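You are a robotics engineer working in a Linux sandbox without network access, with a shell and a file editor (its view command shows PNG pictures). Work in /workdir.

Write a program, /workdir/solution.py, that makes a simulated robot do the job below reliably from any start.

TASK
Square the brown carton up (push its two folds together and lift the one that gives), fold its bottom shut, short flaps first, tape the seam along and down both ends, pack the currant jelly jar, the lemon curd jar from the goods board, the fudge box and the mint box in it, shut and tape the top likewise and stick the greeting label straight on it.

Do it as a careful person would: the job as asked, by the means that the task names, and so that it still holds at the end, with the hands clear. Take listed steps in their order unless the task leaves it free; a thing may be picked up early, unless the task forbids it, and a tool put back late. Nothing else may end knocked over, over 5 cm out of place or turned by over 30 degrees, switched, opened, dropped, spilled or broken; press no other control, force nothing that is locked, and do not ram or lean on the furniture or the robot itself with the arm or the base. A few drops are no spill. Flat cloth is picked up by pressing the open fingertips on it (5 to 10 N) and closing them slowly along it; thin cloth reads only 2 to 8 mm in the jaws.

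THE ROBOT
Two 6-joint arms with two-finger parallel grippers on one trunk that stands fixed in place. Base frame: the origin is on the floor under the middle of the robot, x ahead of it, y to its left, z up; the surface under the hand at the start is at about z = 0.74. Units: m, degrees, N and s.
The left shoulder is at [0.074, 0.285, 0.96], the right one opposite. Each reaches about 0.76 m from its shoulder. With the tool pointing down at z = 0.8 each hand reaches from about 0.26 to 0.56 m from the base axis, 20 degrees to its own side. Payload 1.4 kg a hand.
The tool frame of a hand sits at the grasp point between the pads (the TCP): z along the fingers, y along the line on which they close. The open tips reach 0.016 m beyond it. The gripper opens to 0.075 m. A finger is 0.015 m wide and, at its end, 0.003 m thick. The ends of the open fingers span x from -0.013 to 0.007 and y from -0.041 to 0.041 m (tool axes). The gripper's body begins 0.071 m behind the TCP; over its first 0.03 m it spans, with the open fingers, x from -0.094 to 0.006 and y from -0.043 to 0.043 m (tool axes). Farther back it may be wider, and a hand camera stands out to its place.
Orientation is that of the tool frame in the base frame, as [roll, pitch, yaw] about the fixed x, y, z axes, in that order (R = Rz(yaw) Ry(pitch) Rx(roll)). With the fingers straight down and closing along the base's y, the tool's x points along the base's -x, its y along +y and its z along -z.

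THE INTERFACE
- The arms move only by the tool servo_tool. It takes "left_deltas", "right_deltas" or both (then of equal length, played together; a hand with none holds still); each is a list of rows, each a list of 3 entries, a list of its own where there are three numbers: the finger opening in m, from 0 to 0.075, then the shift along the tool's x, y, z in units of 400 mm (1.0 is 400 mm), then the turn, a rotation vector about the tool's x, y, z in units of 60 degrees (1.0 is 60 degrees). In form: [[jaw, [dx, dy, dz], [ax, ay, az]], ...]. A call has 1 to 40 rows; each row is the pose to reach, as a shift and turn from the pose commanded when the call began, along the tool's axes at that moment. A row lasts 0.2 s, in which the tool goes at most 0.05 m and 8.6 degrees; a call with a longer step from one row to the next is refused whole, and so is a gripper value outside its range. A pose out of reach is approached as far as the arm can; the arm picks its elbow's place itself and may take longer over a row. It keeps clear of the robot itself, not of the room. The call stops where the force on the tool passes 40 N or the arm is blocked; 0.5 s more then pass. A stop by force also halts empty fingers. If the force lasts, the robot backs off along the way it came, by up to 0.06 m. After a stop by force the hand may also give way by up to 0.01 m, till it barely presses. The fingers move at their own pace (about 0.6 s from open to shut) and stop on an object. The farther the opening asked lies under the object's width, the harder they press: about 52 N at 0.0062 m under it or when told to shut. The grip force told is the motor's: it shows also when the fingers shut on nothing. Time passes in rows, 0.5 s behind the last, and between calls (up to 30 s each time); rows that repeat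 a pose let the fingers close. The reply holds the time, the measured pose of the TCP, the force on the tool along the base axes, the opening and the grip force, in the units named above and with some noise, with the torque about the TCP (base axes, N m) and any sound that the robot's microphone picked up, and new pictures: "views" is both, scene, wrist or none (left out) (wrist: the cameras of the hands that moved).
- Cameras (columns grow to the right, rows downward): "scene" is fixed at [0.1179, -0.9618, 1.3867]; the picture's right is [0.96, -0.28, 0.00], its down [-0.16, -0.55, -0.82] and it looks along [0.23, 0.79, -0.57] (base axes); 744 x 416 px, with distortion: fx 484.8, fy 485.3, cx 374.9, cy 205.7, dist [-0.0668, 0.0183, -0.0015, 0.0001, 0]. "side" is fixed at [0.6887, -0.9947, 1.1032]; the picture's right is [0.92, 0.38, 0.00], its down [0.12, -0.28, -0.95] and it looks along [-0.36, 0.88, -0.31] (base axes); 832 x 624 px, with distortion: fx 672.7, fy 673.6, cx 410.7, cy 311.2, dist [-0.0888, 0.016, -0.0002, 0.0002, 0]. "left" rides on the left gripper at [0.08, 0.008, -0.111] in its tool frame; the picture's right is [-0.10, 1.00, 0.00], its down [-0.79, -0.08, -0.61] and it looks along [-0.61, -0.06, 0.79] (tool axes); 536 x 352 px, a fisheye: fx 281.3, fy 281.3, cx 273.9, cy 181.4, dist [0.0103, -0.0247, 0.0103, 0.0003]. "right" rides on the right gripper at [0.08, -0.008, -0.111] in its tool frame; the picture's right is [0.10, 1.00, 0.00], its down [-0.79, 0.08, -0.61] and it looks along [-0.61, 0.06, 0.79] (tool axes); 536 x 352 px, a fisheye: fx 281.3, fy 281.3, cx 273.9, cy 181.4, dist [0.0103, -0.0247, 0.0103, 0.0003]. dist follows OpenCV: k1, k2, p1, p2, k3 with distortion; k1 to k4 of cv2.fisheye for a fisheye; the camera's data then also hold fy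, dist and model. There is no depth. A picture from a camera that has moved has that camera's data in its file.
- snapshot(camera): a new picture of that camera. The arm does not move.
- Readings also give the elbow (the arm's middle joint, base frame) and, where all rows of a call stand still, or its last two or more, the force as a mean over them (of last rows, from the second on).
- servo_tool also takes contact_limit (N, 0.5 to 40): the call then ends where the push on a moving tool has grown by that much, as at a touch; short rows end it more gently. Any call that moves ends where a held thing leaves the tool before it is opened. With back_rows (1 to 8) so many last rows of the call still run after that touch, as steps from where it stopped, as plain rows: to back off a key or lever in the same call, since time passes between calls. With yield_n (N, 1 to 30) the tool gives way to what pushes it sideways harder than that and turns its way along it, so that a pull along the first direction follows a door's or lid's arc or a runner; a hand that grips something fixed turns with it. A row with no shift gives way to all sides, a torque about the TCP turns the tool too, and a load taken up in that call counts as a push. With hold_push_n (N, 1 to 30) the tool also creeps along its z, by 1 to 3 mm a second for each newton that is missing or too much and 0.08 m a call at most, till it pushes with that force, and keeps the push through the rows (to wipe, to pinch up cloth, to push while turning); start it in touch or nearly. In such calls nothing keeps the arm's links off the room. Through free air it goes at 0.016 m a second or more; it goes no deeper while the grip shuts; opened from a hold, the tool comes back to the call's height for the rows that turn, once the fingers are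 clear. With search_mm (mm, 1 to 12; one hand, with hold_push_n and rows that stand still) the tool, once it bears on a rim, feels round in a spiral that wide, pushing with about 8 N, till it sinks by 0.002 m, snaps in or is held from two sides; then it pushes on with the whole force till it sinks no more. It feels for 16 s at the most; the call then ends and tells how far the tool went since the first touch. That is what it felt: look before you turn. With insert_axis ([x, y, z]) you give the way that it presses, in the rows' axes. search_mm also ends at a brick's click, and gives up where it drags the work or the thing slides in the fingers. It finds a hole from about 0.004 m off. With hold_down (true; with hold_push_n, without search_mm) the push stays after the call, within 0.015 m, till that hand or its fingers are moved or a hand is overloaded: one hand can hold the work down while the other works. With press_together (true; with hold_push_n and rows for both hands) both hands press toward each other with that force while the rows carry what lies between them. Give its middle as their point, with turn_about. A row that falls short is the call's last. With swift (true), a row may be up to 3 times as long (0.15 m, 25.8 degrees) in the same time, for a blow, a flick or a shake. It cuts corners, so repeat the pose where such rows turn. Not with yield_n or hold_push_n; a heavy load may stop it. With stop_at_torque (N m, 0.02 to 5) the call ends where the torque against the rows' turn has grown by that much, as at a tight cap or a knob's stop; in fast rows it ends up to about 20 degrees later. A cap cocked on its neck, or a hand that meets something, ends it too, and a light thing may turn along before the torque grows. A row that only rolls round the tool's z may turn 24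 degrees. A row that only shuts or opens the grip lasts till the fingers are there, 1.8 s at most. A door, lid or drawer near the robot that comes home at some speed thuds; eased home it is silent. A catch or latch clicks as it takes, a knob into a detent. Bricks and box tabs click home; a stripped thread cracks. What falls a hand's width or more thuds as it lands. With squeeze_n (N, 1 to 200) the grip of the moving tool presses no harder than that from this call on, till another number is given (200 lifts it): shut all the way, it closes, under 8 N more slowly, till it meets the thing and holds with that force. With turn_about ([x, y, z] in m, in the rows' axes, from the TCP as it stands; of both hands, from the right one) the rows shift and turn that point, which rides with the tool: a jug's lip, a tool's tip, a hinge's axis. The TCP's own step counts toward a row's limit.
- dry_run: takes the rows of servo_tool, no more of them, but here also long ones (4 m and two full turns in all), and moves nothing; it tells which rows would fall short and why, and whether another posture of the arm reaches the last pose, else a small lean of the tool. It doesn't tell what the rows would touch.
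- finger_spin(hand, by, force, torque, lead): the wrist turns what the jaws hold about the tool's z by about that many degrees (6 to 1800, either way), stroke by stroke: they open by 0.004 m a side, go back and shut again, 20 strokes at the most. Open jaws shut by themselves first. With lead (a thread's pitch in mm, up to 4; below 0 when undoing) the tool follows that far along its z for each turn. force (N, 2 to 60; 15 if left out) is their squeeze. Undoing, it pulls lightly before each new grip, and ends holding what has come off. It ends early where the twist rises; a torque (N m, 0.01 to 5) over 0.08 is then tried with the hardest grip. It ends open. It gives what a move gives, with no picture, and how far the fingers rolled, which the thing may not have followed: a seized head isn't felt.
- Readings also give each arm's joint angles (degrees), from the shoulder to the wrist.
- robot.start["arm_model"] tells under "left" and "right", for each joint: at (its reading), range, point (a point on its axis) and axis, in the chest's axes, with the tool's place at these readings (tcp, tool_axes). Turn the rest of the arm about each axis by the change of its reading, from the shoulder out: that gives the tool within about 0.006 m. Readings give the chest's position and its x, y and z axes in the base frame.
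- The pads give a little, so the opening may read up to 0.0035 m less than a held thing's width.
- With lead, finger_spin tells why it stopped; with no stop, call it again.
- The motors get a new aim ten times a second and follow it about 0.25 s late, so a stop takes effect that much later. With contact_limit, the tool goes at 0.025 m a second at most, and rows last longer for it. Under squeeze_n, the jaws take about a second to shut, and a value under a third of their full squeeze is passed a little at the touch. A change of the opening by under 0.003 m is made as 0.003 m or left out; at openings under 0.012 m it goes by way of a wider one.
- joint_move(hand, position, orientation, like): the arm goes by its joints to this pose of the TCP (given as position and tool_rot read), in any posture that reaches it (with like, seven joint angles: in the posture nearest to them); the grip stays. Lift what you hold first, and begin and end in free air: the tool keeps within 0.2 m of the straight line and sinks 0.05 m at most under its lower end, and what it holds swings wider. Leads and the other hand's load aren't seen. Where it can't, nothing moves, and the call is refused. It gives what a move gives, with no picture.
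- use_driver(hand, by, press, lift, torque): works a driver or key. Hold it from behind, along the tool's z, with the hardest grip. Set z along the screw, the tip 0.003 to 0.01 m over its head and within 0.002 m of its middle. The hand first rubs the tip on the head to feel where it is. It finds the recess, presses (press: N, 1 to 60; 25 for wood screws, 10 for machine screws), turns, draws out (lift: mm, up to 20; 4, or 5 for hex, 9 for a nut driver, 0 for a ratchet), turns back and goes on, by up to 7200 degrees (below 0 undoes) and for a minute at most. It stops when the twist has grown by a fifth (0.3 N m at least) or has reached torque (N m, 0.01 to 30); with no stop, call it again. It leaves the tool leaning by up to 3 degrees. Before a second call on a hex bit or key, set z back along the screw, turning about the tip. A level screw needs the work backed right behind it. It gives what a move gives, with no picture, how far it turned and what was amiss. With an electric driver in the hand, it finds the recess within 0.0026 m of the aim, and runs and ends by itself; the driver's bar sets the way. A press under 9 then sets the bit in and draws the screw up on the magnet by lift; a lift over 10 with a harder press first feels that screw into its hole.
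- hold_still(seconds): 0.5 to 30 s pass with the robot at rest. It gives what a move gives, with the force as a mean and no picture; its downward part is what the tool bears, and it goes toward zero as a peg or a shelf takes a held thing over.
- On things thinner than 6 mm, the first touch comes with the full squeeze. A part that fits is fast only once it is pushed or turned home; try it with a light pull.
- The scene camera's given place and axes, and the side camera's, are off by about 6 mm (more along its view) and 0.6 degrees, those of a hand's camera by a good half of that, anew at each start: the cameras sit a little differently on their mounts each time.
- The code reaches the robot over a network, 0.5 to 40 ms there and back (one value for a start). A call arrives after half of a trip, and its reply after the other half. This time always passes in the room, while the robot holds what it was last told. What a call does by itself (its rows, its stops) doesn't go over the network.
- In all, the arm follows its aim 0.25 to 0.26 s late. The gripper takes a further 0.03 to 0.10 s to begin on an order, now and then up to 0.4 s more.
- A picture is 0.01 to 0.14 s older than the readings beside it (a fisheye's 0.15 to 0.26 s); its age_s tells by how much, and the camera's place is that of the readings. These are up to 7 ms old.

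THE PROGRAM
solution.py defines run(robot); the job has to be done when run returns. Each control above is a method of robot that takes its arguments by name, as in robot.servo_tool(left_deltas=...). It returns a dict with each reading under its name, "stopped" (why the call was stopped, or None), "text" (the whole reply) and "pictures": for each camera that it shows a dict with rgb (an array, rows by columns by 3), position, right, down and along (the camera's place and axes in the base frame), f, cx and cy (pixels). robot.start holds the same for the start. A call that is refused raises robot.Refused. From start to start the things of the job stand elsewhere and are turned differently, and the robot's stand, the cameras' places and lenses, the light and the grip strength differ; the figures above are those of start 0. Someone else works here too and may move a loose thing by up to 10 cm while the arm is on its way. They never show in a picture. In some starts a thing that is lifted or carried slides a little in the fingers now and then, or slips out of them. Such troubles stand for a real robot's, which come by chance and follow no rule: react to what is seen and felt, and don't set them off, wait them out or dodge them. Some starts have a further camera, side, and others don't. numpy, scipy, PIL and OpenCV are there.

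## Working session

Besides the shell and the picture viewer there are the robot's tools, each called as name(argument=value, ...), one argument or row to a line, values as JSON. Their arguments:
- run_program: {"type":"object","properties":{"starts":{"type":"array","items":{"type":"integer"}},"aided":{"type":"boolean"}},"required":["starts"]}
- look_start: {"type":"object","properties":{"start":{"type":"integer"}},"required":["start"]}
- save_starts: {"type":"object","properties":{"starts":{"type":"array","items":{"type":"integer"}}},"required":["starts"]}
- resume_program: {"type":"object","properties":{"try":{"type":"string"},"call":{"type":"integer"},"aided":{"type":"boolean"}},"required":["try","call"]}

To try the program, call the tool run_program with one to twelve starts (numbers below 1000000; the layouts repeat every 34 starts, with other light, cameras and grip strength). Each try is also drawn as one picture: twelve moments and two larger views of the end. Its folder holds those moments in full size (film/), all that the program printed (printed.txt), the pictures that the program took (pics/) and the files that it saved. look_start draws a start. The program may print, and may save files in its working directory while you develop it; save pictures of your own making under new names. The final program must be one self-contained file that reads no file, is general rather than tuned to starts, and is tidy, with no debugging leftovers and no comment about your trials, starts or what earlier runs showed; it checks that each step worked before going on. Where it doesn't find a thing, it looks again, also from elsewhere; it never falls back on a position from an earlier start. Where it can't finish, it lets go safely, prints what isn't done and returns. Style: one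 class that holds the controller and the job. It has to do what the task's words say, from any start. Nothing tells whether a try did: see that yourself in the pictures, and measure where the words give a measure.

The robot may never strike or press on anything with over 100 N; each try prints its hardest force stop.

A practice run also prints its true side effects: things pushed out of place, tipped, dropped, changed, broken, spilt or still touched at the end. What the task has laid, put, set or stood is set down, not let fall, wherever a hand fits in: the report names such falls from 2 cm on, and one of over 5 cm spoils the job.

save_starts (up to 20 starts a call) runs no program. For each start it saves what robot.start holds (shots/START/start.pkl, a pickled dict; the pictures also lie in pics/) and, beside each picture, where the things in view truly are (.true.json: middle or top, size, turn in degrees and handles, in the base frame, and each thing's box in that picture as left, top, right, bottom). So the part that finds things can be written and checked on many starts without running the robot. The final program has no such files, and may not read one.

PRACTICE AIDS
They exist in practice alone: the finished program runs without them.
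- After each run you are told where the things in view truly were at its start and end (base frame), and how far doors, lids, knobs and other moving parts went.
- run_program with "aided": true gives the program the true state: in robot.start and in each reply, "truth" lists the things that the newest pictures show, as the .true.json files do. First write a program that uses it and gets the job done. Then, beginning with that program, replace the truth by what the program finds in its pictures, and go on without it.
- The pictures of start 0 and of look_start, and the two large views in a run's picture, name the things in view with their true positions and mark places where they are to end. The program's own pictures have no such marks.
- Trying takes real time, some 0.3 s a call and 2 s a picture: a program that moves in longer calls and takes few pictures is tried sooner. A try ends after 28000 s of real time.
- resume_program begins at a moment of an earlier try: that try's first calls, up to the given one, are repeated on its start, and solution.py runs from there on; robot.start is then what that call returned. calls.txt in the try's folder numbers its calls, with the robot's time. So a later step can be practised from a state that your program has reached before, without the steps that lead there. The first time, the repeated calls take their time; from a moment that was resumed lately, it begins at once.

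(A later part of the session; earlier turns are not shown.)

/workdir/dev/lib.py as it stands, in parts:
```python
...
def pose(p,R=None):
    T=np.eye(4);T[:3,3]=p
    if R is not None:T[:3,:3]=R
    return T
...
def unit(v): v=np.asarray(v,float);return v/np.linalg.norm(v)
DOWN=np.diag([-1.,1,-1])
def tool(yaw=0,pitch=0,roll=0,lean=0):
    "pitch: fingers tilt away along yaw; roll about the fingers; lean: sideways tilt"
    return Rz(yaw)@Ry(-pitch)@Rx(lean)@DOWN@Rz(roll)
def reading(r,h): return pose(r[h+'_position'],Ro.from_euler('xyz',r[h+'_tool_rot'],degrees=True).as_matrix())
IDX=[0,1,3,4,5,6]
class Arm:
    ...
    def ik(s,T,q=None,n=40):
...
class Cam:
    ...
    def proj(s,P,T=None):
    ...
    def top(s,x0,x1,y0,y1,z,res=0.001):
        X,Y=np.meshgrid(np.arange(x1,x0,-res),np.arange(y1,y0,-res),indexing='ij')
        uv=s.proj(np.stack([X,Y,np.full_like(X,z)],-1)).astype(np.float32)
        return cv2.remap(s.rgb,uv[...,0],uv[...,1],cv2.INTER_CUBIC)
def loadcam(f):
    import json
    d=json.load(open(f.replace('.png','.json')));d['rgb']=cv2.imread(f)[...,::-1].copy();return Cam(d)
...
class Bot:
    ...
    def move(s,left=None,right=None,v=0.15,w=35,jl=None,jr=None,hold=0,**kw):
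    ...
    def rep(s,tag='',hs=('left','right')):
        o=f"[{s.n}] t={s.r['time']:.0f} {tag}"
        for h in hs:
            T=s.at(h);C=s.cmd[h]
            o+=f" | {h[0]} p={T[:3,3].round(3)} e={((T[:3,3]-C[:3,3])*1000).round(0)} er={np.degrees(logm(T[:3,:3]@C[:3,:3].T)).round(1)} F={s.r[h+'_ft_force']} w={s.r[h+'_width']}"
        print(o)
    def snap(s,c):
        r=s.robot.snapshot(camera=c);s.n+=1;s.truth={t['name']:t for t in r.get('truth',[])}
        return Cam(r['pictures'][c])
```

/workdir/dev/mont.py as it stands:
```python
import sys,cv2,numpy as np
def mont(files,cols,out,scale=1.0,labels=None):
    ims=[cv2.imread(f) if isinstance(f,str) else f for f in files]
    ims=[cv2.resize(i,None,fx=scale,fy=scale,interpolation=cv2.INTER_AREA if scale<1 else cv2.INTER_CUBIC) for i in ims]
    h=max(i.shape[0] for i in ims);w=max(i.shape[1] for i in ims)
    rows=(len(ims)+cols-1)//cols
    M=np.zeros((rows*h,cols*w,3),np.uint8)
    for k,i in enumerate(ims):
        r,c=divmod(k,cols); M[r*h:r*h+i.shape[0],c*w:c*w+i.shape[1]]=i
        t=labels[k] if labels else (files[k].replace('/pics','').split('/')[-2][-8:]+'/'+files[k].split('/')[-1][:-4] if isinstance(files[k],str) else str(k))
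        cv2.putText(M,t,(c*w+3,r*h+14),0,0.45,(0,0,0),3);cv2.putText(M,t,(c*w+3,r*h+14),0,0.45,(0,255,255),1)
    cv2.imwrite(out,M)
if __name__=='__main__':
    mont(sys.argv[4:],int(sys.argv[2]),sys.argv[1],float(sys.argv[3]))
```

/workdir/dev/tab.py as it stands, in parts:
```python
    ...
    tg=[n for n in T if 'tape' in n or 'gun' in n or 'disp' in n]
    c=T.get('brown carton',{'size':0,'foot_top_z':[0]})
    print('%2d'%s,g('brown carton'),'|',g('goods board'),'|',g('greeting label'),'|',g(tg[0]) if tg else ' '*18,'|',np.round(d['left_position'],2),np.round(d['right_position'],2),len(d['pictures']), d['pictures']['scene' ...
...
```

View /workdir/tmp/m1.png

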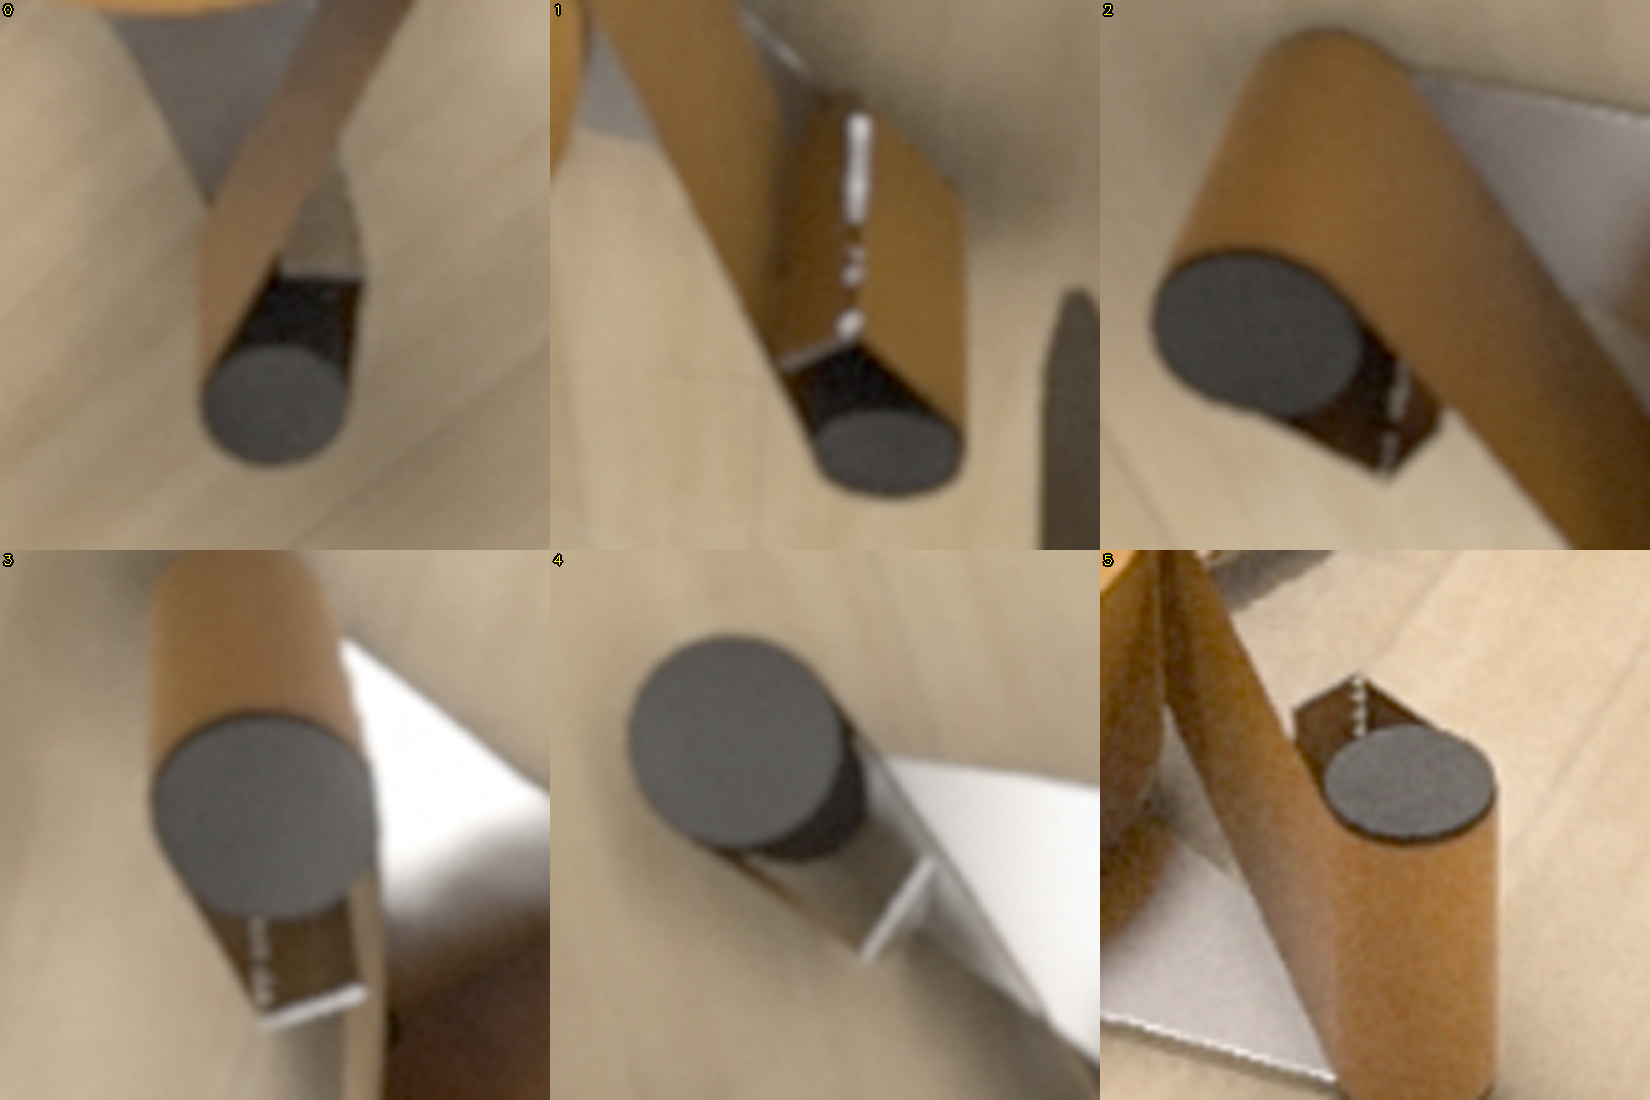

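```bash
cd /workdir; python3 - <<'E'
import sys;sys.path.insert(0,'/workdir/dev')
from lib import *
from mont import mont
d='runs/006_start21/pics/'
ims=[]
for f,z in(('002',.795),('002',.743),('020',.795),('007',.795)):
    c=loadcam(d+f+'_right.png');r=.0005
    im=c.top(.22,.58,-.54,-.32,z,r)[...,::-1].copy()
    im=(255*(im/255.)**.7).astype(np.uint8)
    for k in range(0,720,40):cv2.line(im,(0,k),(440,k),(255,255,0) if k%200==160 else (90,90,90),1)
    for k in range(0,440,40):cv2.line(im,(k,0),(k,720),(255,255,0) if k%200==160 else (90,90,90),1)
    ims.append(im);print(c.T[:3,3])
mont(ims,4,'tmp/m1.png',1.1)
E
```

```text
[ 0.3349 -0.3837  1.0774]
[ 0.3349 -0.3837  1.0774]
[ 0.5109 -0.4523  0.9607]
[ 0.4313 -0.4023  0.9732]
```

View /workdir/tmp/m1.png

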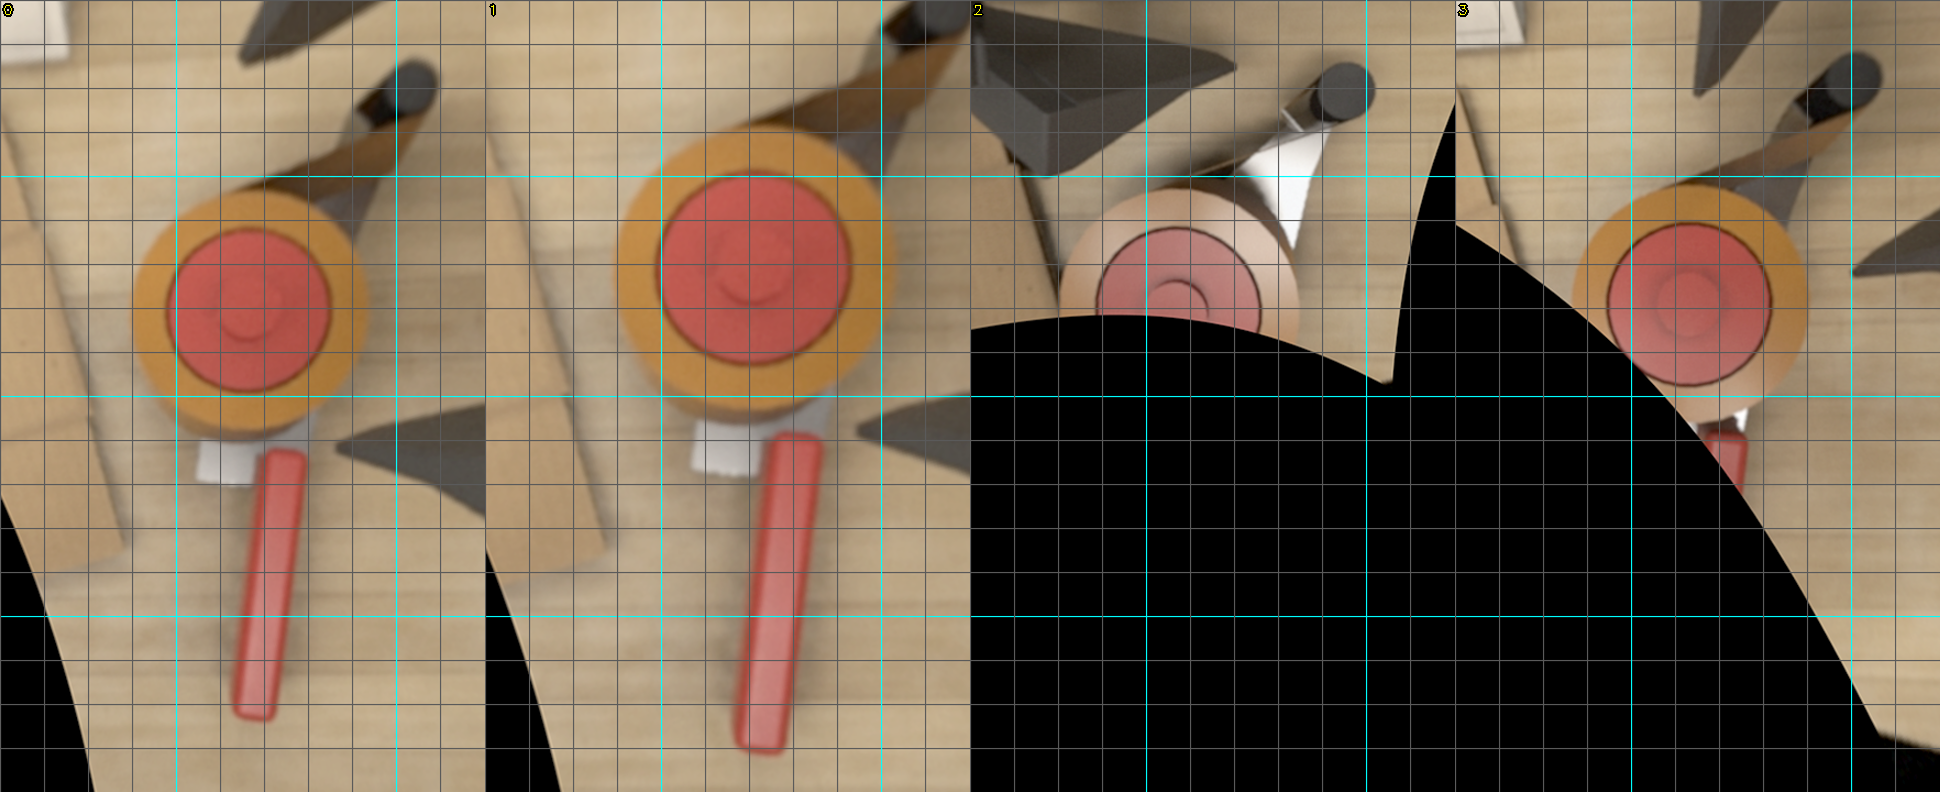

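```bash
cd /workdir
python3 - <<'E'
s=open('/workdir/dev/lib.py').read()
s=s.replace("def reading(","""def frame(z,x):
    z=unit(z);y=unit(np.cross(z,x));return np.array([np.cross(y,z),y,z]).T
def tip(p,R,d=.016): return pose(np.asarray(p)-R[:,2]*d,R)
K=np.array([0,0,1.])
def reading(""")
s=s.replace("        return Cam(r['pictures'][c])","""        return Cam(r['pictures'][c])
    def state(s,c='scene'):
        s.snap(c);o=''
        for n,t in s.truth.items():
            if n=='brown carton':o=f"C{t['centre']} yaw{t['yaw']} tilt{t['tilt']} "+o
            elif 'now' in t:o+=' '+''.join(w[0] if w!='back' else 'K' for w in n.split()[2:])+f"={t['now']:.0f}"
            elif 'gun' in n:o+=f" gun{t['centre']} {t['yaw']} {t['tilt']}"
        print('     ',o)""")
open('/workdir/dev/lib.py','w').write(s)
E
cat > solution.py <<'E'
import sys;sys.path.insert(0,'/workdir/dev')
from lib import *
def run(robot):
    b=Bot(robot)
    c=[t for t in robot.start['truth'] if t['name']=='brown carton'][0]
    a=np.radians(c['yaw']);u=np.array([np.cos(a),np.sin(a),0]);w=np.cross(K,u);C=np.r_[c['centre'][:2],.74]
    RL=frame(.45*u+.3*w-.8*K,-w);RR=frame(-.45*u+.2*w-.8*K,-w)
    L=lambda s,z:tip(C+u*s+K*z,RL);R=lambda s,z:tip(C+u*s+K*z,RR)
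    for h,T in(('left',L(-.12,0)),('right',R(.27,0)),('right',R(.08,.15))):
        q,e=b.arm[h].ik(T);print(h,np.degrees(q).round(),e)
    b.move(L(-.125,.12),R(.275,.12),jl=0,jr=0)
    b.move(L(-.125,.02),R(.275,.02));b.rep()
    for z in(.01,.005,0,-.005):
        b.move(L(-.125,z),R(.275,z),v=.03,hold=2);b.rep(z)
    b.snap('left');b.snap('right')
    b.move(L(-.107,-.003),R(.275,-.003),v=.03,hold=1);b.rep();b.state()
    for s in(.262,.255,.248):
        b.move(right=R(s,-.003),v=.03,hold=2);b.rep(s)
    b.state();b.snap('left');b.snap('right')
    for th in(5,10,20,35,50,70,90):
        t=np.radians(th);r=.143-.0002*th
        b.move(right=R(.105+r*np.cos(t),r*np.sin(t)-.005),v=.05,hold=1);b.rep(th);b.state()
    b.snap('side')
    b.move(right=R(.25,.13),v=.05,hold=3);b.state();b.snap('side')
E
```

```text
(no output)
```

run_program(
  starts=[21],
  aided=true,
)

```text
start 21: the program ran to its end; ended at 29 s after 34 calls; force stops 0; side effects: visit curd is still touched; picture: runs/007_start21/film.png
truly, at the start (base frame, m): brown carton middle [0.389, -0.08, 0.742], turned -75.0 degrees; currant jelly jar middle [0.38, 0.232, 0.784], turned -88.0 degrees; brown carton inside top [0.346, -0.091, 0.818], turned -75.0 degrees; lemon curd jar middle [0.383, 0.142, 0.784], turned -88.0 degrees; fudge box middle [0.285, 0.229, 0.769], turned -88.0 degrees; mint box middle [0.288, 0.139, 0.769], turned -88.0 degrees; greeting label middle [0.535, 0.188, 0.815], turned -100.0 degrees; brown carton left bottom flap middle [0.299, -0.072, 0.748], turned to 0.0 degrees (shut 90.0, open 0.0); brown carton front bottom flap middle [0.303, -0.103, 0.742], turned to 0.0 degrees (shut 90.0, open 0.0); goods board middle [0.334, 0.186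, 0.744], turned -88.0 degrees; brown carton left wall middle [0.381, -0.051, 0.748], turned to 2.0 degrees (shut 90.0, open 0.0); brown carton back bottom flap middle [0.342, -0.247, 0.751], turned to 0.0 degrees (shut 90.0, open 0.0); brown carton left top flap middle [0.463, -0.029, 0.748], turned to 0.0 degrees (shut 90.0, open 0.0); label feeder middle [0.56, 0.183, 0.777], turned -100.0 degrees; brown carton front top flap middle [0.475, -0.057, 0.742], turned to 0.0 degrees (shut 90.0, open 0.0); brown carton back wall middle [0.427, -0.225, 0.751], turned to 178.0 degrees (shut 90.0, open 0.0)
truly, at the end (base frame, m): brown carton middle [0.389, -0.079, 0.742], turned -75.0 degrees; currant jelly jar middle [0.38, 0.233, 0.784], turned -88.0 degrees; brown carton inside top [0.346, -0.091, 0.818], turned -75.0 degrees; lemon curd jar middle [0.393, 0.126, 0.791], turned -81.0 degrees; fudge box middle [0.286, 0.229, 0.769], turned -88.0 degrees; mint box middle [0.289, 0.139, 0.769], turned -88.0 degrees; greeting label middle [0.535, 0.188, 0.815], turned -100.0 degrees; brown carton left wall middle [0.382, -0.05, 0.748], turned to 2.0 degrees (shut 90.0, open 0.0); brown carton left top flap middle [0.464, -0.029, 0.748], turned to 0.0 degrees (shut 90.0, open 0.0); brown carton left bottom flap middle [0.3, -0.072, 0.748], turned to 0.0 degrees (shut 90.0, open 0.0); brown carton front top flap middle [0.475, -0.057, 0.742], turned to 0.0 degrees (shut 90.0, open 0.0); brown carton front bottom flap middle [0.303, -0.102, 0.742], turned to 0.0 degrees (shut 90.0, open 0.0); red tape gun middle [0.403, -0.425, 0.769], turned -7.0 degrees; brown carton right wall middle [0.435, -0.254, 0.744], turned to 2.0 degrees (shut 90.0, open 0.0); brown carton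 back wall middle [0.427, -0.225, 0.751], turned to 178.0 degrees (shut 90.0, open 0.0); goods board middle [0.335, 0.186, 0.744], turned -88.0 degrees
truly, parts that move: brown carton left bottom flap turns from 90 (shut) to 0 (open) degrees: 0 at the start, 0 to 0 on the way, 0 at the end; brown carton front bottom flap turns from 90 (shut) to 0 (open) degrees: 0 at the start, 0 to 0 on the way, 0 at the end; brown carton left wall turns from 90 (shut) to 0 (open) degrees: 2 at the start, 2 to 2 on the way, 2 at the end; brown carton back bottom flap turns from 90 (shut) to 0 (open) degrees: 0 at the start, 0 to 0 on the way, 0 at the end; brown carton left top flap turns from 90 (shut) to 0 (open) degrees: 0 at the start, 0 to 0 on the way, 0 at the end; brown carton front top flap turns from 90 (shut) to 0 (open) degrees: 0 at the start, 0 to 0 on the way, 0 at the end; brown carton back wall turns from 90 (shut) to 0 (open) degrees: 178 at the start, 178 to 178 on the way, 178 at the end; brown carton right wall turns from 90 (shut) to 0 (open) degrees: 2 at the start, 2 to 2 on the way, 2 at the end
1 -1.3] F=[-3.1, 1.3, 7.1] w=0.0 | r p=[ 0.461 -0.325  0.764] e=[ 9.  3. 13.] er=[ 1.8 -1.9 -0.6] F=[4.1, -1.1, 4.4] w=0.0
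      C[0.389, -0.08, 0.742] yaw-75.0 tilt0  lw=2 rw=2 gun[0.405, -0.418, 0.772] -8.0 9 ltf=0 Kw=178 rtf=-0 lbf=0 rbf=-0 ftf=0
[17] t=16 5 | l p=[0.372 0.012 0.776] e=[ 17. -18.  26.] er=[-3.8 -5.1 -1.3] F=[-1.4, 0.1, 6.3] w=0.0 | r p=[ 0.456 -0.323  0.764] e=[5. 3. 2.] er=[ 1.4 -1.  -0.4] F=[5.1, -1.3, 0.1] w=0.0
      C[0.389, -0.079, 0.742] yaw-75.0 tilt0  lw=2 rw=2 gun[0.404, -0.421, 0.771] -7.0 7 Kw=178 ltf=0 rtf=-0 lbf=0 rbf=-0 ftf=0
[19] t=17 10 | l p=[0.372 0.012 0.776] e=[ 17. -18.  26.] er=[-3.6 -5.1 -1.3] F=[-2.4, 1.3, 7.3] w=0.0 | r p=[ 0.45  -0.323  0.767] e=[-1.  1. -6.] er=[ 0.7  0.2 -0.2] F=[2.8, -2.1, -0.7] w=0.0
      C[0.389, -0.079, 0.742] yaw-75.0 tilt0  lw=2 rw=2 Kw=178 ltf=0 gun[0.403, -0.425, 0.769] -7.0 0 rtf=-0 rbf=-0 lbf=0 ftf=0
[21] t=18 20 | l p=[0.372 0.012 0.776] e=[ 17. -17.  25.] er=[-3.7 -5.  -1.3] F=[-2.7, 0.5, 6.5] w=0.0 | r p=[ 0.449 -0.316  0.791] e=[ 1.  0. -5.] er=[ 0.6 -0.1  0. ] F=[2.8, -0.8, -2.5] w=0.0
      C[0.389, -0.079, 0.742] yaw-75.0 tilt0  lw=2 rw=2 Kw=178 ltf=0 gun[0.403, -0.425, 0.769] -7.0 0 lbf=0 rtf=-0 rbf=-0 ftf=0
[23] t=20 35 | l p=[0.372 0.012 0.776] e=[ 17. -17.  25.] er=[-3.7 -5.  -1.3] F=[-1.6, 0.6, 7.0] w=0.0 | r p=[ 0.445 -0.297  0.822] e=[ 1.  0. -4.] er=[ 0.6 -0.1  0.1] F=[3.0, -1.3, -0.4] w=0.0
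      C[0.389, -0.079, 0.742] yaw-75.0 tilt0  lw=2 rw=2 ltf=0 Kw=178 lbf=0 rtf=-0 rbf=-0 ftf=0 Ktf=0
[25] t=22 50 | l p=[0.372 0.012 0.775] e=[ 17. -17.  25.] er=[-3.6 -5.  -1.3] F=[-1.6, 0.4, 7.4] w=0.0 | r p=[ 0.438 -0.272  0.847] e=[ 1.  1. -4.] er=[ 0.6 -0.   0.1] F=[4.0, -1.3, -0.4] w=0.0
      C[0.389, -0.079, 0.742] yaw-75.0 tilt0  lw=2 ltf=0 rw=2 Kw=178 lbf=0 ftf=0 rtf=-0 rbf=-0 fbf=0
[27] t=23 70 | l p=[0.372 0.012 0.775] e=[ 17. -17.  25.] er=[-3.6 -5.  -1.3] F=[-1.5, 0.1, 6.9] w=0.0 | r p=[ 0.426 -0.233  0.865] e=[-1. -0. -4.] er=[0.4 0.6 0.1] F=[5.6, -1.4, -0.6] w=0.0
      C[0.389, -0.079, 0.742] yaw-75.0 tilt0  lw=2 ltf=0 lbf=0 Kw=178 rw=2 ftf=0 fbf=0 Kbf=0 Ktf=0
[29] t=25 90 | l p=[0.371 0.012 0.775] e=[ 17. -17.  25.] er=[-3.6 -5.  -1.4] F=[-2.4, 0.5, 6.9] w=0.0 | r p=[ 0.414 -0.19   0.87 ] e=[-0. -1. -4.] er=[0.3 0.6 0.1] F=[3.0, 0.0, -0.5] w=0.0
      C[0.389, -0.079, 0.742] yaw-75.0 tilt0  lw=2 ltf=0 lbf=0 Kw=178 ftf=0 fbf=0 rw=2 Kbf=0 Ktf=0
      C[0.389, -0.079, 0.742] yaw-75.0 tilt0  lw=2 ltf=0 lbf=0 ftf=0 fbf=0 gun[0.403, -0.425, 0.769] -7.0 0 rw=2 Kw=178
```

```bash
cd /workdir; head -12 runs/007_start21/printed.txt; ls runs/007_start21/pics/*.png | tr '\n' ' ' | sed 's/runs.007_start21.pics.//g'; P=runs/007_start21/pics; python3 dev/mont.py tmp/m1.png 2 1.0 $(ls $P/*_left.png | tail -1) $(ls $P/*_right.png | tail -1) $(ls $P/*_scene.png | sed -n 3p)  $(ls $P/*_side.png | tail -1)
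```

```text
left [ 35.  31. 135. -19.  86.  56.] 4.937176372715812e-05
right [-17.  55.  80.  49.  59. -30.] 4.088028904997331e-06
right [ 8. 24. 97. 49. 60. -1.] 5.5673881229301076e-06
[2] t=4  | l p=[0.352 0.046 0.777] e=[ 2. -1.  4.] er=[-0.  -0.3 -0.2] F=[-0.2, -0.5, 2.7] w=0.0 | r p=[ 0.461 -0.354  0.782] e=[2. 0. 9.] er=[-0.1 -0.8 -0. ] F=[-2.0, 0.5, 3.0] w=0.0
[3] t=6 0.01 | l p=[0.355 0.044 0.773] e=[ 5. -3. 10.] er=[-0.5 -1.1 -0.2] F=[-3.5, 1.6, 6.7] w=0.0 | r p=[ 0.462 -0.35   0.779] e=[ 3.  3. 16.] er=[ 1.2 -0.9 -0.3] F=[-0.2, 0.5, 5.1] w=0.0
[4] t=7 0.005 | l p=[0.358 0.04  0.774] e=[ 8. -6. 15.] er=[-1.2 -2.2 -0.2] F=[-3.5, 2.3, 9.2] w=0.0 | r p=[ 0.463 -0.346  0.775] e=[ 4.  8. 16.] er=[ 1.9 -0.8 -0.4] F=[-0.5, 1.1, 5.7] w=0.0
[5] t=8 0 | l p=[0.362 0.037 0.774] e=[ 12. -10.  21.] er=[-2.1 -3.5 -0.4] F=[-4.8, 1.8, 12.0] w=0.0 | r p=[ 0.463 -0.346  0.775] e=[ 4.  8. 21.] er=[ 1.9 -0.8 -0.5] F=[-0.3, 0.4, 7.1] w=0.0
[6] t=9 -0.005 | l p=[0.367 0.03  0.776] e=[ 17. -16.  28.] er=[-3.3 -5.2 -0.7] F=[-6.4, 2.7, 12.9] w=0.0 | r p=[ 0.463 -0.347  0.774] e=[ 4.  7. 25.] er=[ 2.1 -0.8 -0.5] F=[-2.4, 0.4, 8.4] w=0.0
[9] t=11  | l p=[0.371 0.013 0.776] e=[ 17. -16.  26.] er=[-3.8 -5.1 -1.3] F=[-3.3, 0.3, 7.0] w=0.0 | r p=[ 0.463 -0.347  0.774] e=[ 4.  7. 24.] er=[ 2.1 -0.8 -0.5] F=[-0.5, 0.8, 8.0] w=0.0
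      C[0.389, -0.08, 0.742] yaw-75.0 tilt0  lw=2 gun[0.405, -0.418, 0.772] -8.0 9 rw=2 ltf=0 lbf=0 rtf=-0 Kw=178 ftf=0 rbf=-0
[11] t=12 0.262 | l p=[0.372 0.012 0.776] e=[ 17. -18.  26.] er=[-3.7 -5.2 -1.3] F=[-1.7, 0.7, 7.7] w=0.0 | r p=[ 0.463 -0.336  0.769] e=[ 8.  6. 19.] er=[ 2.6 -1.2 -1. ] F=[3.9, -1.8, 6.9] w=0.0
[12] t=14 0.255 | l p=[0.372 0.012 0.776] e=[ 17. -18.  26.] er=[-3.7 -5.2 -1.3] F=[-2.8, 1.0, 6.8] w=0.0 | r p=[ 0.463 -0.33   0.766] e=[ 9.  4. 16.] er=[ 2.2 -1.6 -0.8] F=[3.7, -1.0, 5.5] w=0.0
000_left.png 000_right.png 000_scene.png 000_side.png 008_left.png 009_right.png 011_scene.png 015_scene.png 016_left.png 017_right.png 019_scene.png 021_scene.png 023_scene.png 025_scene.png 027_scene.png 029_scene.png 031_scene.png 032_side.png 034_scene.png 035_side.png 
```

View /workdir/tmp/m1.png

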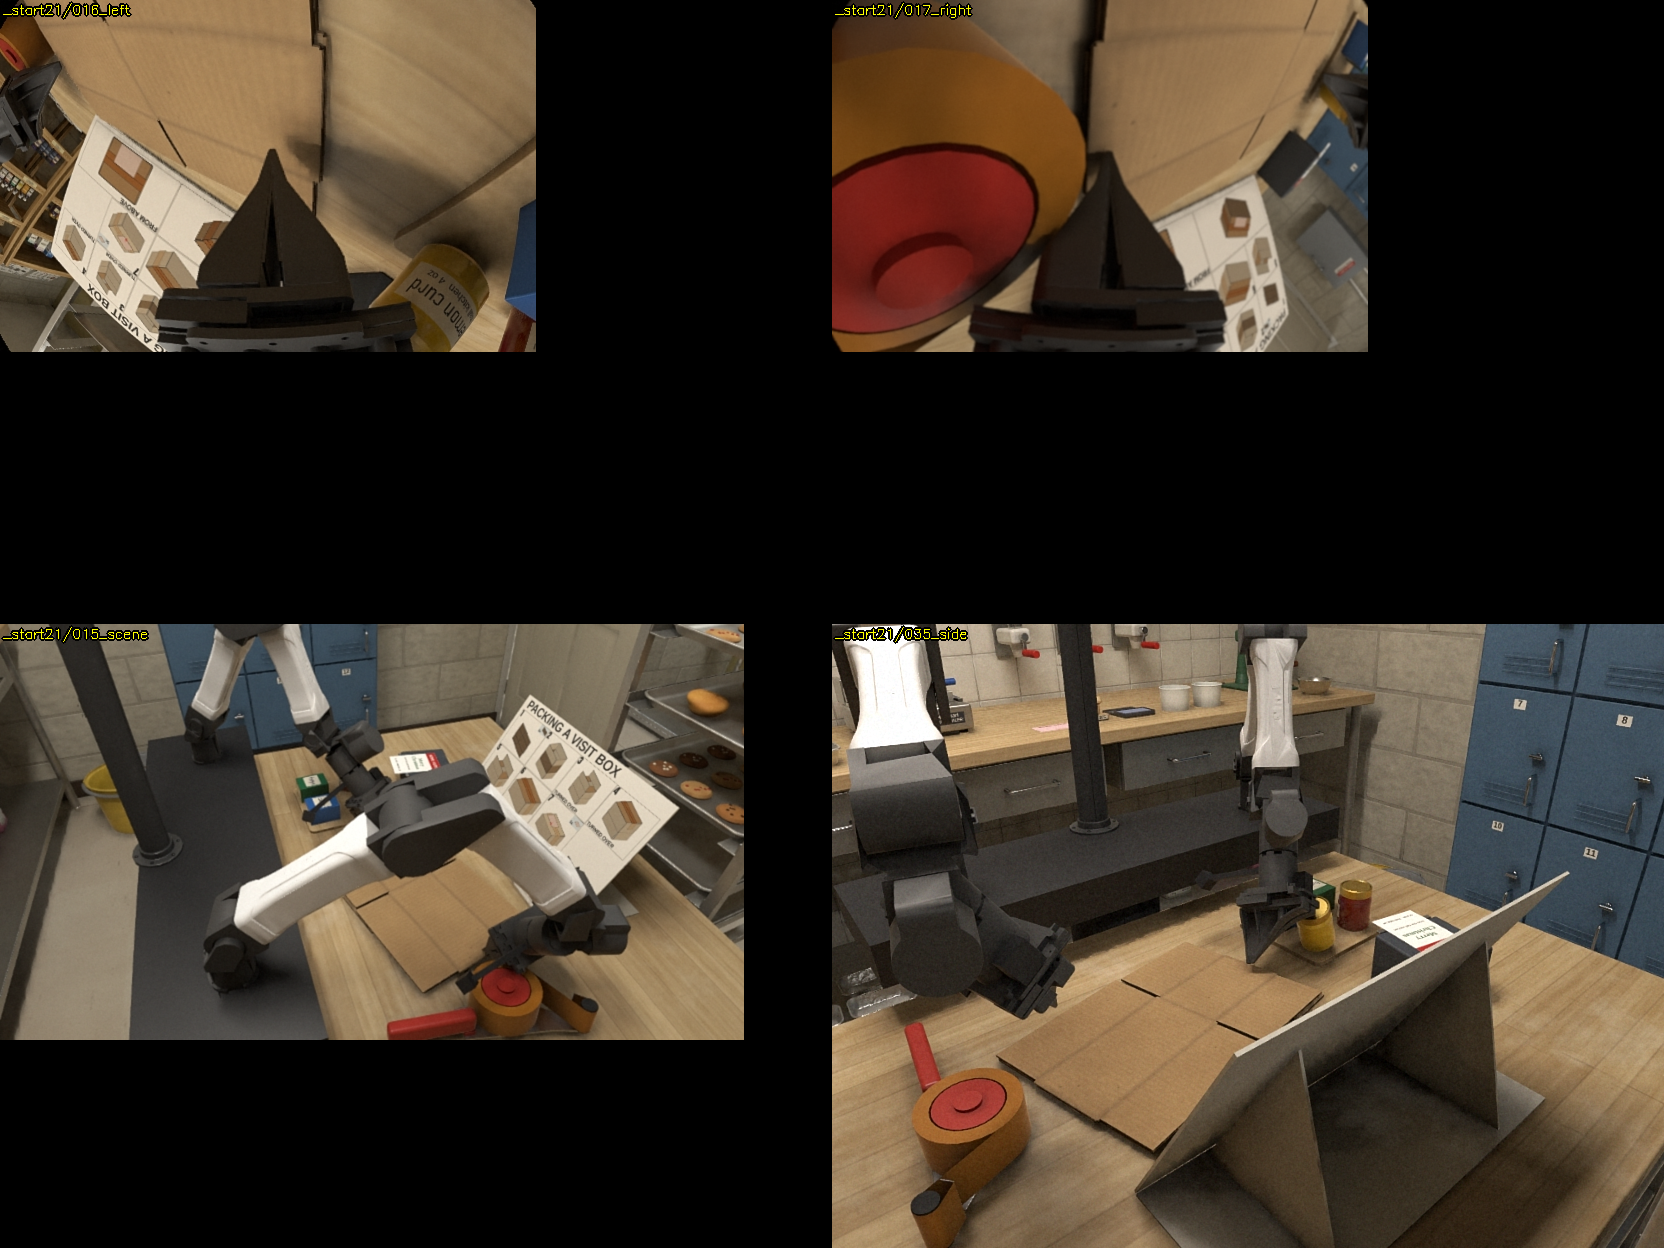

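```bash
cd /workdir
cat > solution.py <<'E'
import sys;sys.path.insert(0,'/workdir/dev')
from lib import *
def run(robot):
    b=Bot(robot)
    c=Cam(robot.start['pictures']['side']);print(c.T)
    p=np.array([.38,-.45,.88]);d=c.T[:3,3]-p;az=np.degrees(np.arctan2(d[1],d[0]));print(az,np.linalg.norm(d))
    b.move(left=pose([.2,.45,1.0],DOWN))
    for j in(.075,0):
      for k in range(-3,4):
        T=pose(p,tool(az+90*k));q,e=b.arm['right'].ik(T)
        if e>1e-3 or abs(az+90*k)>180:continue
        mid=pose(p,tool(-20))
        b.move(right=[mid,T],jr=j,hold=3,w=40);b.rep(az+90*k,['right']);b.snap('side')
E
python3 - <<'E'
import json,numpy as np
for s in range(34):
    d=json.load(open(f'/workdir/shots/{s}/pics/000_side.json'));e=json.load(open(f'/workdir/shots/{s}/pics/000_scene.json'));print(s,np.round(d['position'],2),round(d['f']),np.round(e['position'],2),round(e['f']),end=' || ' if s%2==0 else '\n')
E
```

```text
0 [ 0.69 -0.99  1.1 ] 673 [ 0.12 -0.96  1.39] 485 || 1 [-0.02  1.16  1.17] 776 [ 0.09 -0.72  1.38] 518
2 [-0.05 -0.83  1.16] 751 [ 0.37 -0.67  1.67] 419 || 3 [-0.01 -0.8   1.07] 707 [ 0.25 -0.53  1.7 ] 442
4 [ 0.11 -1.29  1.13] 776 [ 0.02 -0.73  1.44] 530 || 5 [-0.01  0.99  1.24] 776 [ 0.09 -0.73  1.45] 530
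6 [-0.07 -0.71  1.28] 691 [0.23 0.59 1.63] 530 || 7 [-0.15 -0.99  1.38] 776 [ 0.02 -1.25  1.91] 530
8 [-0.07 -0.71  1.2 ] 649 [1.03 0.4  1.4 ] 497 || 9 [0.35 0.59 1.25] 682 [-0.01 -0.77  1.45] 520
10 [0.37 0.89 1.29] 776 [ 0.24 -0.84  1.42] 478 || 11 [-0.35 -1.97  1.54] 776 [-0.06 -1.    1.6 ] 530
12 [ 0.05 -1.32  1.12] 776 [ 0.34 -0.87  1.46] 429 || 13 [ 0.07 -0.94  1.05] 673 [ 0.14 -0.99  1.77] 530
14 [-0.4  -1.43  1.41] 776 [ 0.2  -0.74  1.53] 530 || 15 [-0.06 -0.91  1.1 ] 641 [0.   0.62 2.01] 508
16 [-0.06  1.18  1.15] 776 [ 0.07 -0.69  1.43] 530 || 17 [-0.31 -1.52  1.47] 776 [ 0.02 -0.82  1.38] 480
18 [ 0.68 -0.75  1.24] 665 [ 0.01 -0.92  1.64] 530 || 19 [ 0.2  -1.23  1.4 ] 776 [ 0.5  -0.66  1.6 ] 390
20 [0.89 0.89 1.3 ] 776 [ 0.24 -0.89  1.37] 517 || 21 [ 0.97 -0.51  1.24] 636 [ 0.13 -0.71  1.43] 475
22 [ 0.2  -1.17  1.35] 776 [-0.4   0.92  2.12] 530 || 23 [ 0.34 -0.9   1.08] 714 [0.24 0.54 1.67] 530
24 [ 0.13 -1.61  1.53] 776 [ 0.2  -0.85  1.38] 515 || 25 [-0.14 -0.85  1.21] 670 [ 0.09 -1.07  1.74] 530
26 [0.1  0.78 1.29] 730 [ 0.08 -0.8   1.39] 530 || 27 [-0.34 -1.44  1.33] 776 [-0.1  -1.26  1.92] 530
28 [0.04 1.01 1.28] 776 [ 0.06 -0.78  1.41] 509 || 29 [-0.09 -1.11  1.39] 776 [1.21 0.02 1.51] 527
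30 [-0.35  1.41  1.34] 776 [ 0.69 -0.51  1.58] 354 || 31 [ 0.07 -1.12  1.27] 776 [0.32 0.7  1.61] 530
32 [ 0.24 -0.78  1.24] 683 [ 0.23 -1.26  1.92] 530 || 33 [ 0.02 -0.82  1.2 ] 736 [-0.13 -0.84  2.3 ] 530
```

run_program(
  starts=[0],
)

```text
start 0: the program ran to its end; ended at 19 s after 9 calls; force stops 0; side effects: none; picture: runs/008_start0/film.png
truly, at the start (base frame, m): brown carton middle [0.391, -0.289, 0.742], turned -108.0 degrees; currant jelly jar middle [0.303, 0.062, 0.784], turned -64.0 degrees; brown carton inside top [0.348, -0.275, 0.818], turned -108.0 degrees; lemon curd jar middle [0.342, -0.019, 0.784], turned -64.0 degrees; fudge box middle [0.217, 0.021, 0.769], turned -64.0 degrees; mint box middle [0.257, -0.06, 0.769], turned -64.0 degrees; greeting label middle [0.549, 0.003, 0.815], turned -98.0 degrees; goods board middle [0.28, 0.001, 0.744], turned -64.0 degrees; brown carton left bottom flap middle [0.319, -0.234, 0.748], turned to 0.0 degrees (shut 90.0, open 0.0); brown carton front bottom flap middle [0.306, -0.262, 0.742], turned to 0.0 degrees (shut 90.0, open 0.0); brown carton left wall middle [0.4, -0.261, 0.748], turned to 2.0 degrees (shut 90.0, open 0.0); brown carton back bottom flap middle [0.26, -0.404, 0.751], turned to 0.0 degrees (shut 90.0, open 0.0); brown carton back wall middle [0.344, -0.432, 0.751], turned to 178.0 degrees (shut 90.0, open 0.0); brown carton right bottom flap middle [0.254, -0.434, 0.744], turned to -0.0 degrees (shut 90.0, open 0.0); brown carton right wall middle [0.335, -0.461, 0.744], turned to 2.0 degrees (shut 90.0, open 0.0); brown carton left top flap middle [0.481, -0.287, 0.748], turned to 0.0 degrees (shut 90.0, open 0.0)
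truly, at the end (base frame, m): brown carton middle [0.391, -0.289, 0.742], turned -108.0 degrees; currant jelly jar middle [0.303, 0.062, 0.784], turned -64.0 degrees; brown carton inside top [0.348, -0.275, 0.818], turned -108.0 degrees; lemon curd jar middle [0.342, -0.019, 0.784], turned -64.0 degrees; fudge box middle [0.217, 0.021, 0.769], turned -64.0 degrees; mint box middle [0.257, -0.06, 0.769], turned -64.0 degrees; greeting label middle [0.549, 0.003, 0.815], turned -98.0 degrees; brown carton back wall middle [0.344, -0.432, 0.751], turned to 178.0 degrees (shut 90.0, open 0.0); brown carton back top flap middle [0.429, -0.459, 0.751], turned to 0.0 degrees (shut 90.0, open 0.0); brown carton right wall middle [0.335, -0.461, 0.744], turned to 2.0 degrees (shut 90.0, open 0.0); brown carton right top flap middle [0.416, -0.487, 0.744], turned to -0.0 degrees (shut 90.0, open 0.0); brown carton back bottom flap middle [0.26, -0.404, 0.751], turned to 0.0 degrees (shut 90.0, open 0.0); brown carton right bottom flap middle [0.254, -0.434, 0.744], turned to -0.0 degrees (shut 90.0, open 0.0); red tape gun middle [0.372, -0.635, 0.769], turned 17.0 degrees; brown carton front top flap middle [0.475, -0.317, 0.742], turned to 0.0 degrees (shut 90.0, open 0.0); brown carton left wall middle [0.4, -0.261, 0.748], turned to 2.0 degrees (shut 90.0, open 0.0)
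truly, parts that move: brown carton left bottom flap turns from 90 (shut) to 0 (open) degrees: 0 at the start, 0 to 0 on the way, 0 at the end; brown carton front bottom flap turns from 90 (shut) to 0 (open) degrees: 0 at the start, 0 to 0 on the way, 0 at the end; brown carton left wall turns from 90 (shut) to 0 (open) degrees: 2 at the start, 2 to 2 on the way, 2 at the end; brown carton back bottom flap turns from 90 (shut) to 0 (open) degrees: 0 at the start, 0 to 0 on the way, 0 at the end; brown carton back wall turns from 90 (shut) to 0 (open) degrees: 178 at the start, 178 to 178 on the way, 178 at the end; brown carton right bottom flap turns from 90 (shut) to 0 (open) degrees: -0 at the start, -0 to -0 on the way, -0 at the end; brown carton right wall turns from 90 (shut) to 0 (open) degrees: 2 at the start, 2 to 2 on the way, 2 at the end; brown carton left top flap turns from 90 (shut) to 0 (open) degrees: 0 at the start, 0 to 0 on the way, 0 at the end
[[ 0.9243  0.1175 -0.3632  0.6887]
 [ 0.3817 -0.2845  0.8794 -0.9947]
 [-0.     -0.9515 -0.3078  1.1032]
 [ 0.      0.      0.      1.    ]]
-60.45829839960426 0.6646894161937588
[2] t=8 -60.45829839960426 | r p=[ 0.381 -0.449  0.877] e=[ 1.  1. -3.] er=[0.3 0.5 0.5] F=[2.4, -0.7, -0.9] w=0.0751
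[4] t=12 29.54170160039574 | r p=[ 0.379 -0.451  0.876] e=[-1. -1. -4.] er=[ 0.2  0.8 -0.7] F=[3.7, -1.7, -0.7] w=0.0751
[6] t=16 -60.45829839960426 | r p=[ 0.38  -0.45   0.877] e=[ 1.  0. -3.] er=[0.2 0.6 0.5] F=[2.2, -1.5, 0.1] w=0.0
[8] t=19 29.54170160039574 | r p=[ 0.379 -0.451  0.876] e=[-1. -1. -4.] er=[ 0.2  0.5 -0.4] F=[3.8, -1.4, 0.3] w=0.0
```

```bash
cd /workdir; cat > dev/t2.py <<'E'
import sys,glob;sys.path.insert(0,'/workdir/dev')
from lib import *
from mont import mont
fs=sorted(glob.glob('runs/008_start0/pics/*_side.png'))[1:]
ims=[]
for f,az in zip(fs,(-60.46,29.54,-60.46,29.54)):
    c=loadcam(f);T=pose([.38,-.45,.8765],tool(az));r=.0005
    z=np.arange(-.30,.04,r)
    if az<0: a=np.arange(-.11,.11,r);A,Z=np.meshgrid(a,z);P=np.stack([0*A-.044,A,Z],-1)
    else: a=np.arange(-.12,.10,r);A,Z=np.meshgrid(a,z);P=np.stack([A,0*A,Z],-1)
    uv=c.proj(P@T[:3,:3].T+T[:3,3]).astype(np.float32)
    im=cv2.remap(c.rgb,uv[...,0],uv[...,1],cv2.INTER_CUBIC)[...,::-1];im=(255*(im/255.)**.55).astype(np.uint8).copy()
    for v in np.arange(-.3,.04,.02):cv2.line(im,(0,round((v-z[0])/r)),(440,round((v-z[0])/r)),(255,255,0) if abs(round(v*100))%10==0 else (0,140,0),1)
    for v in np.arange(-.1,.11,.02):cv2.line(im,(round((v-a[0])/r),0),(round((v-a[0])/r),700),(255,255,0) if abs(round(v*100))%10==0 else (0,140,0),1)
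    ims.append(im)
mont(ims,4,'tmp/m1.png',1.1)
E
python3 dev/t2.py
```

```text
(no output)
```

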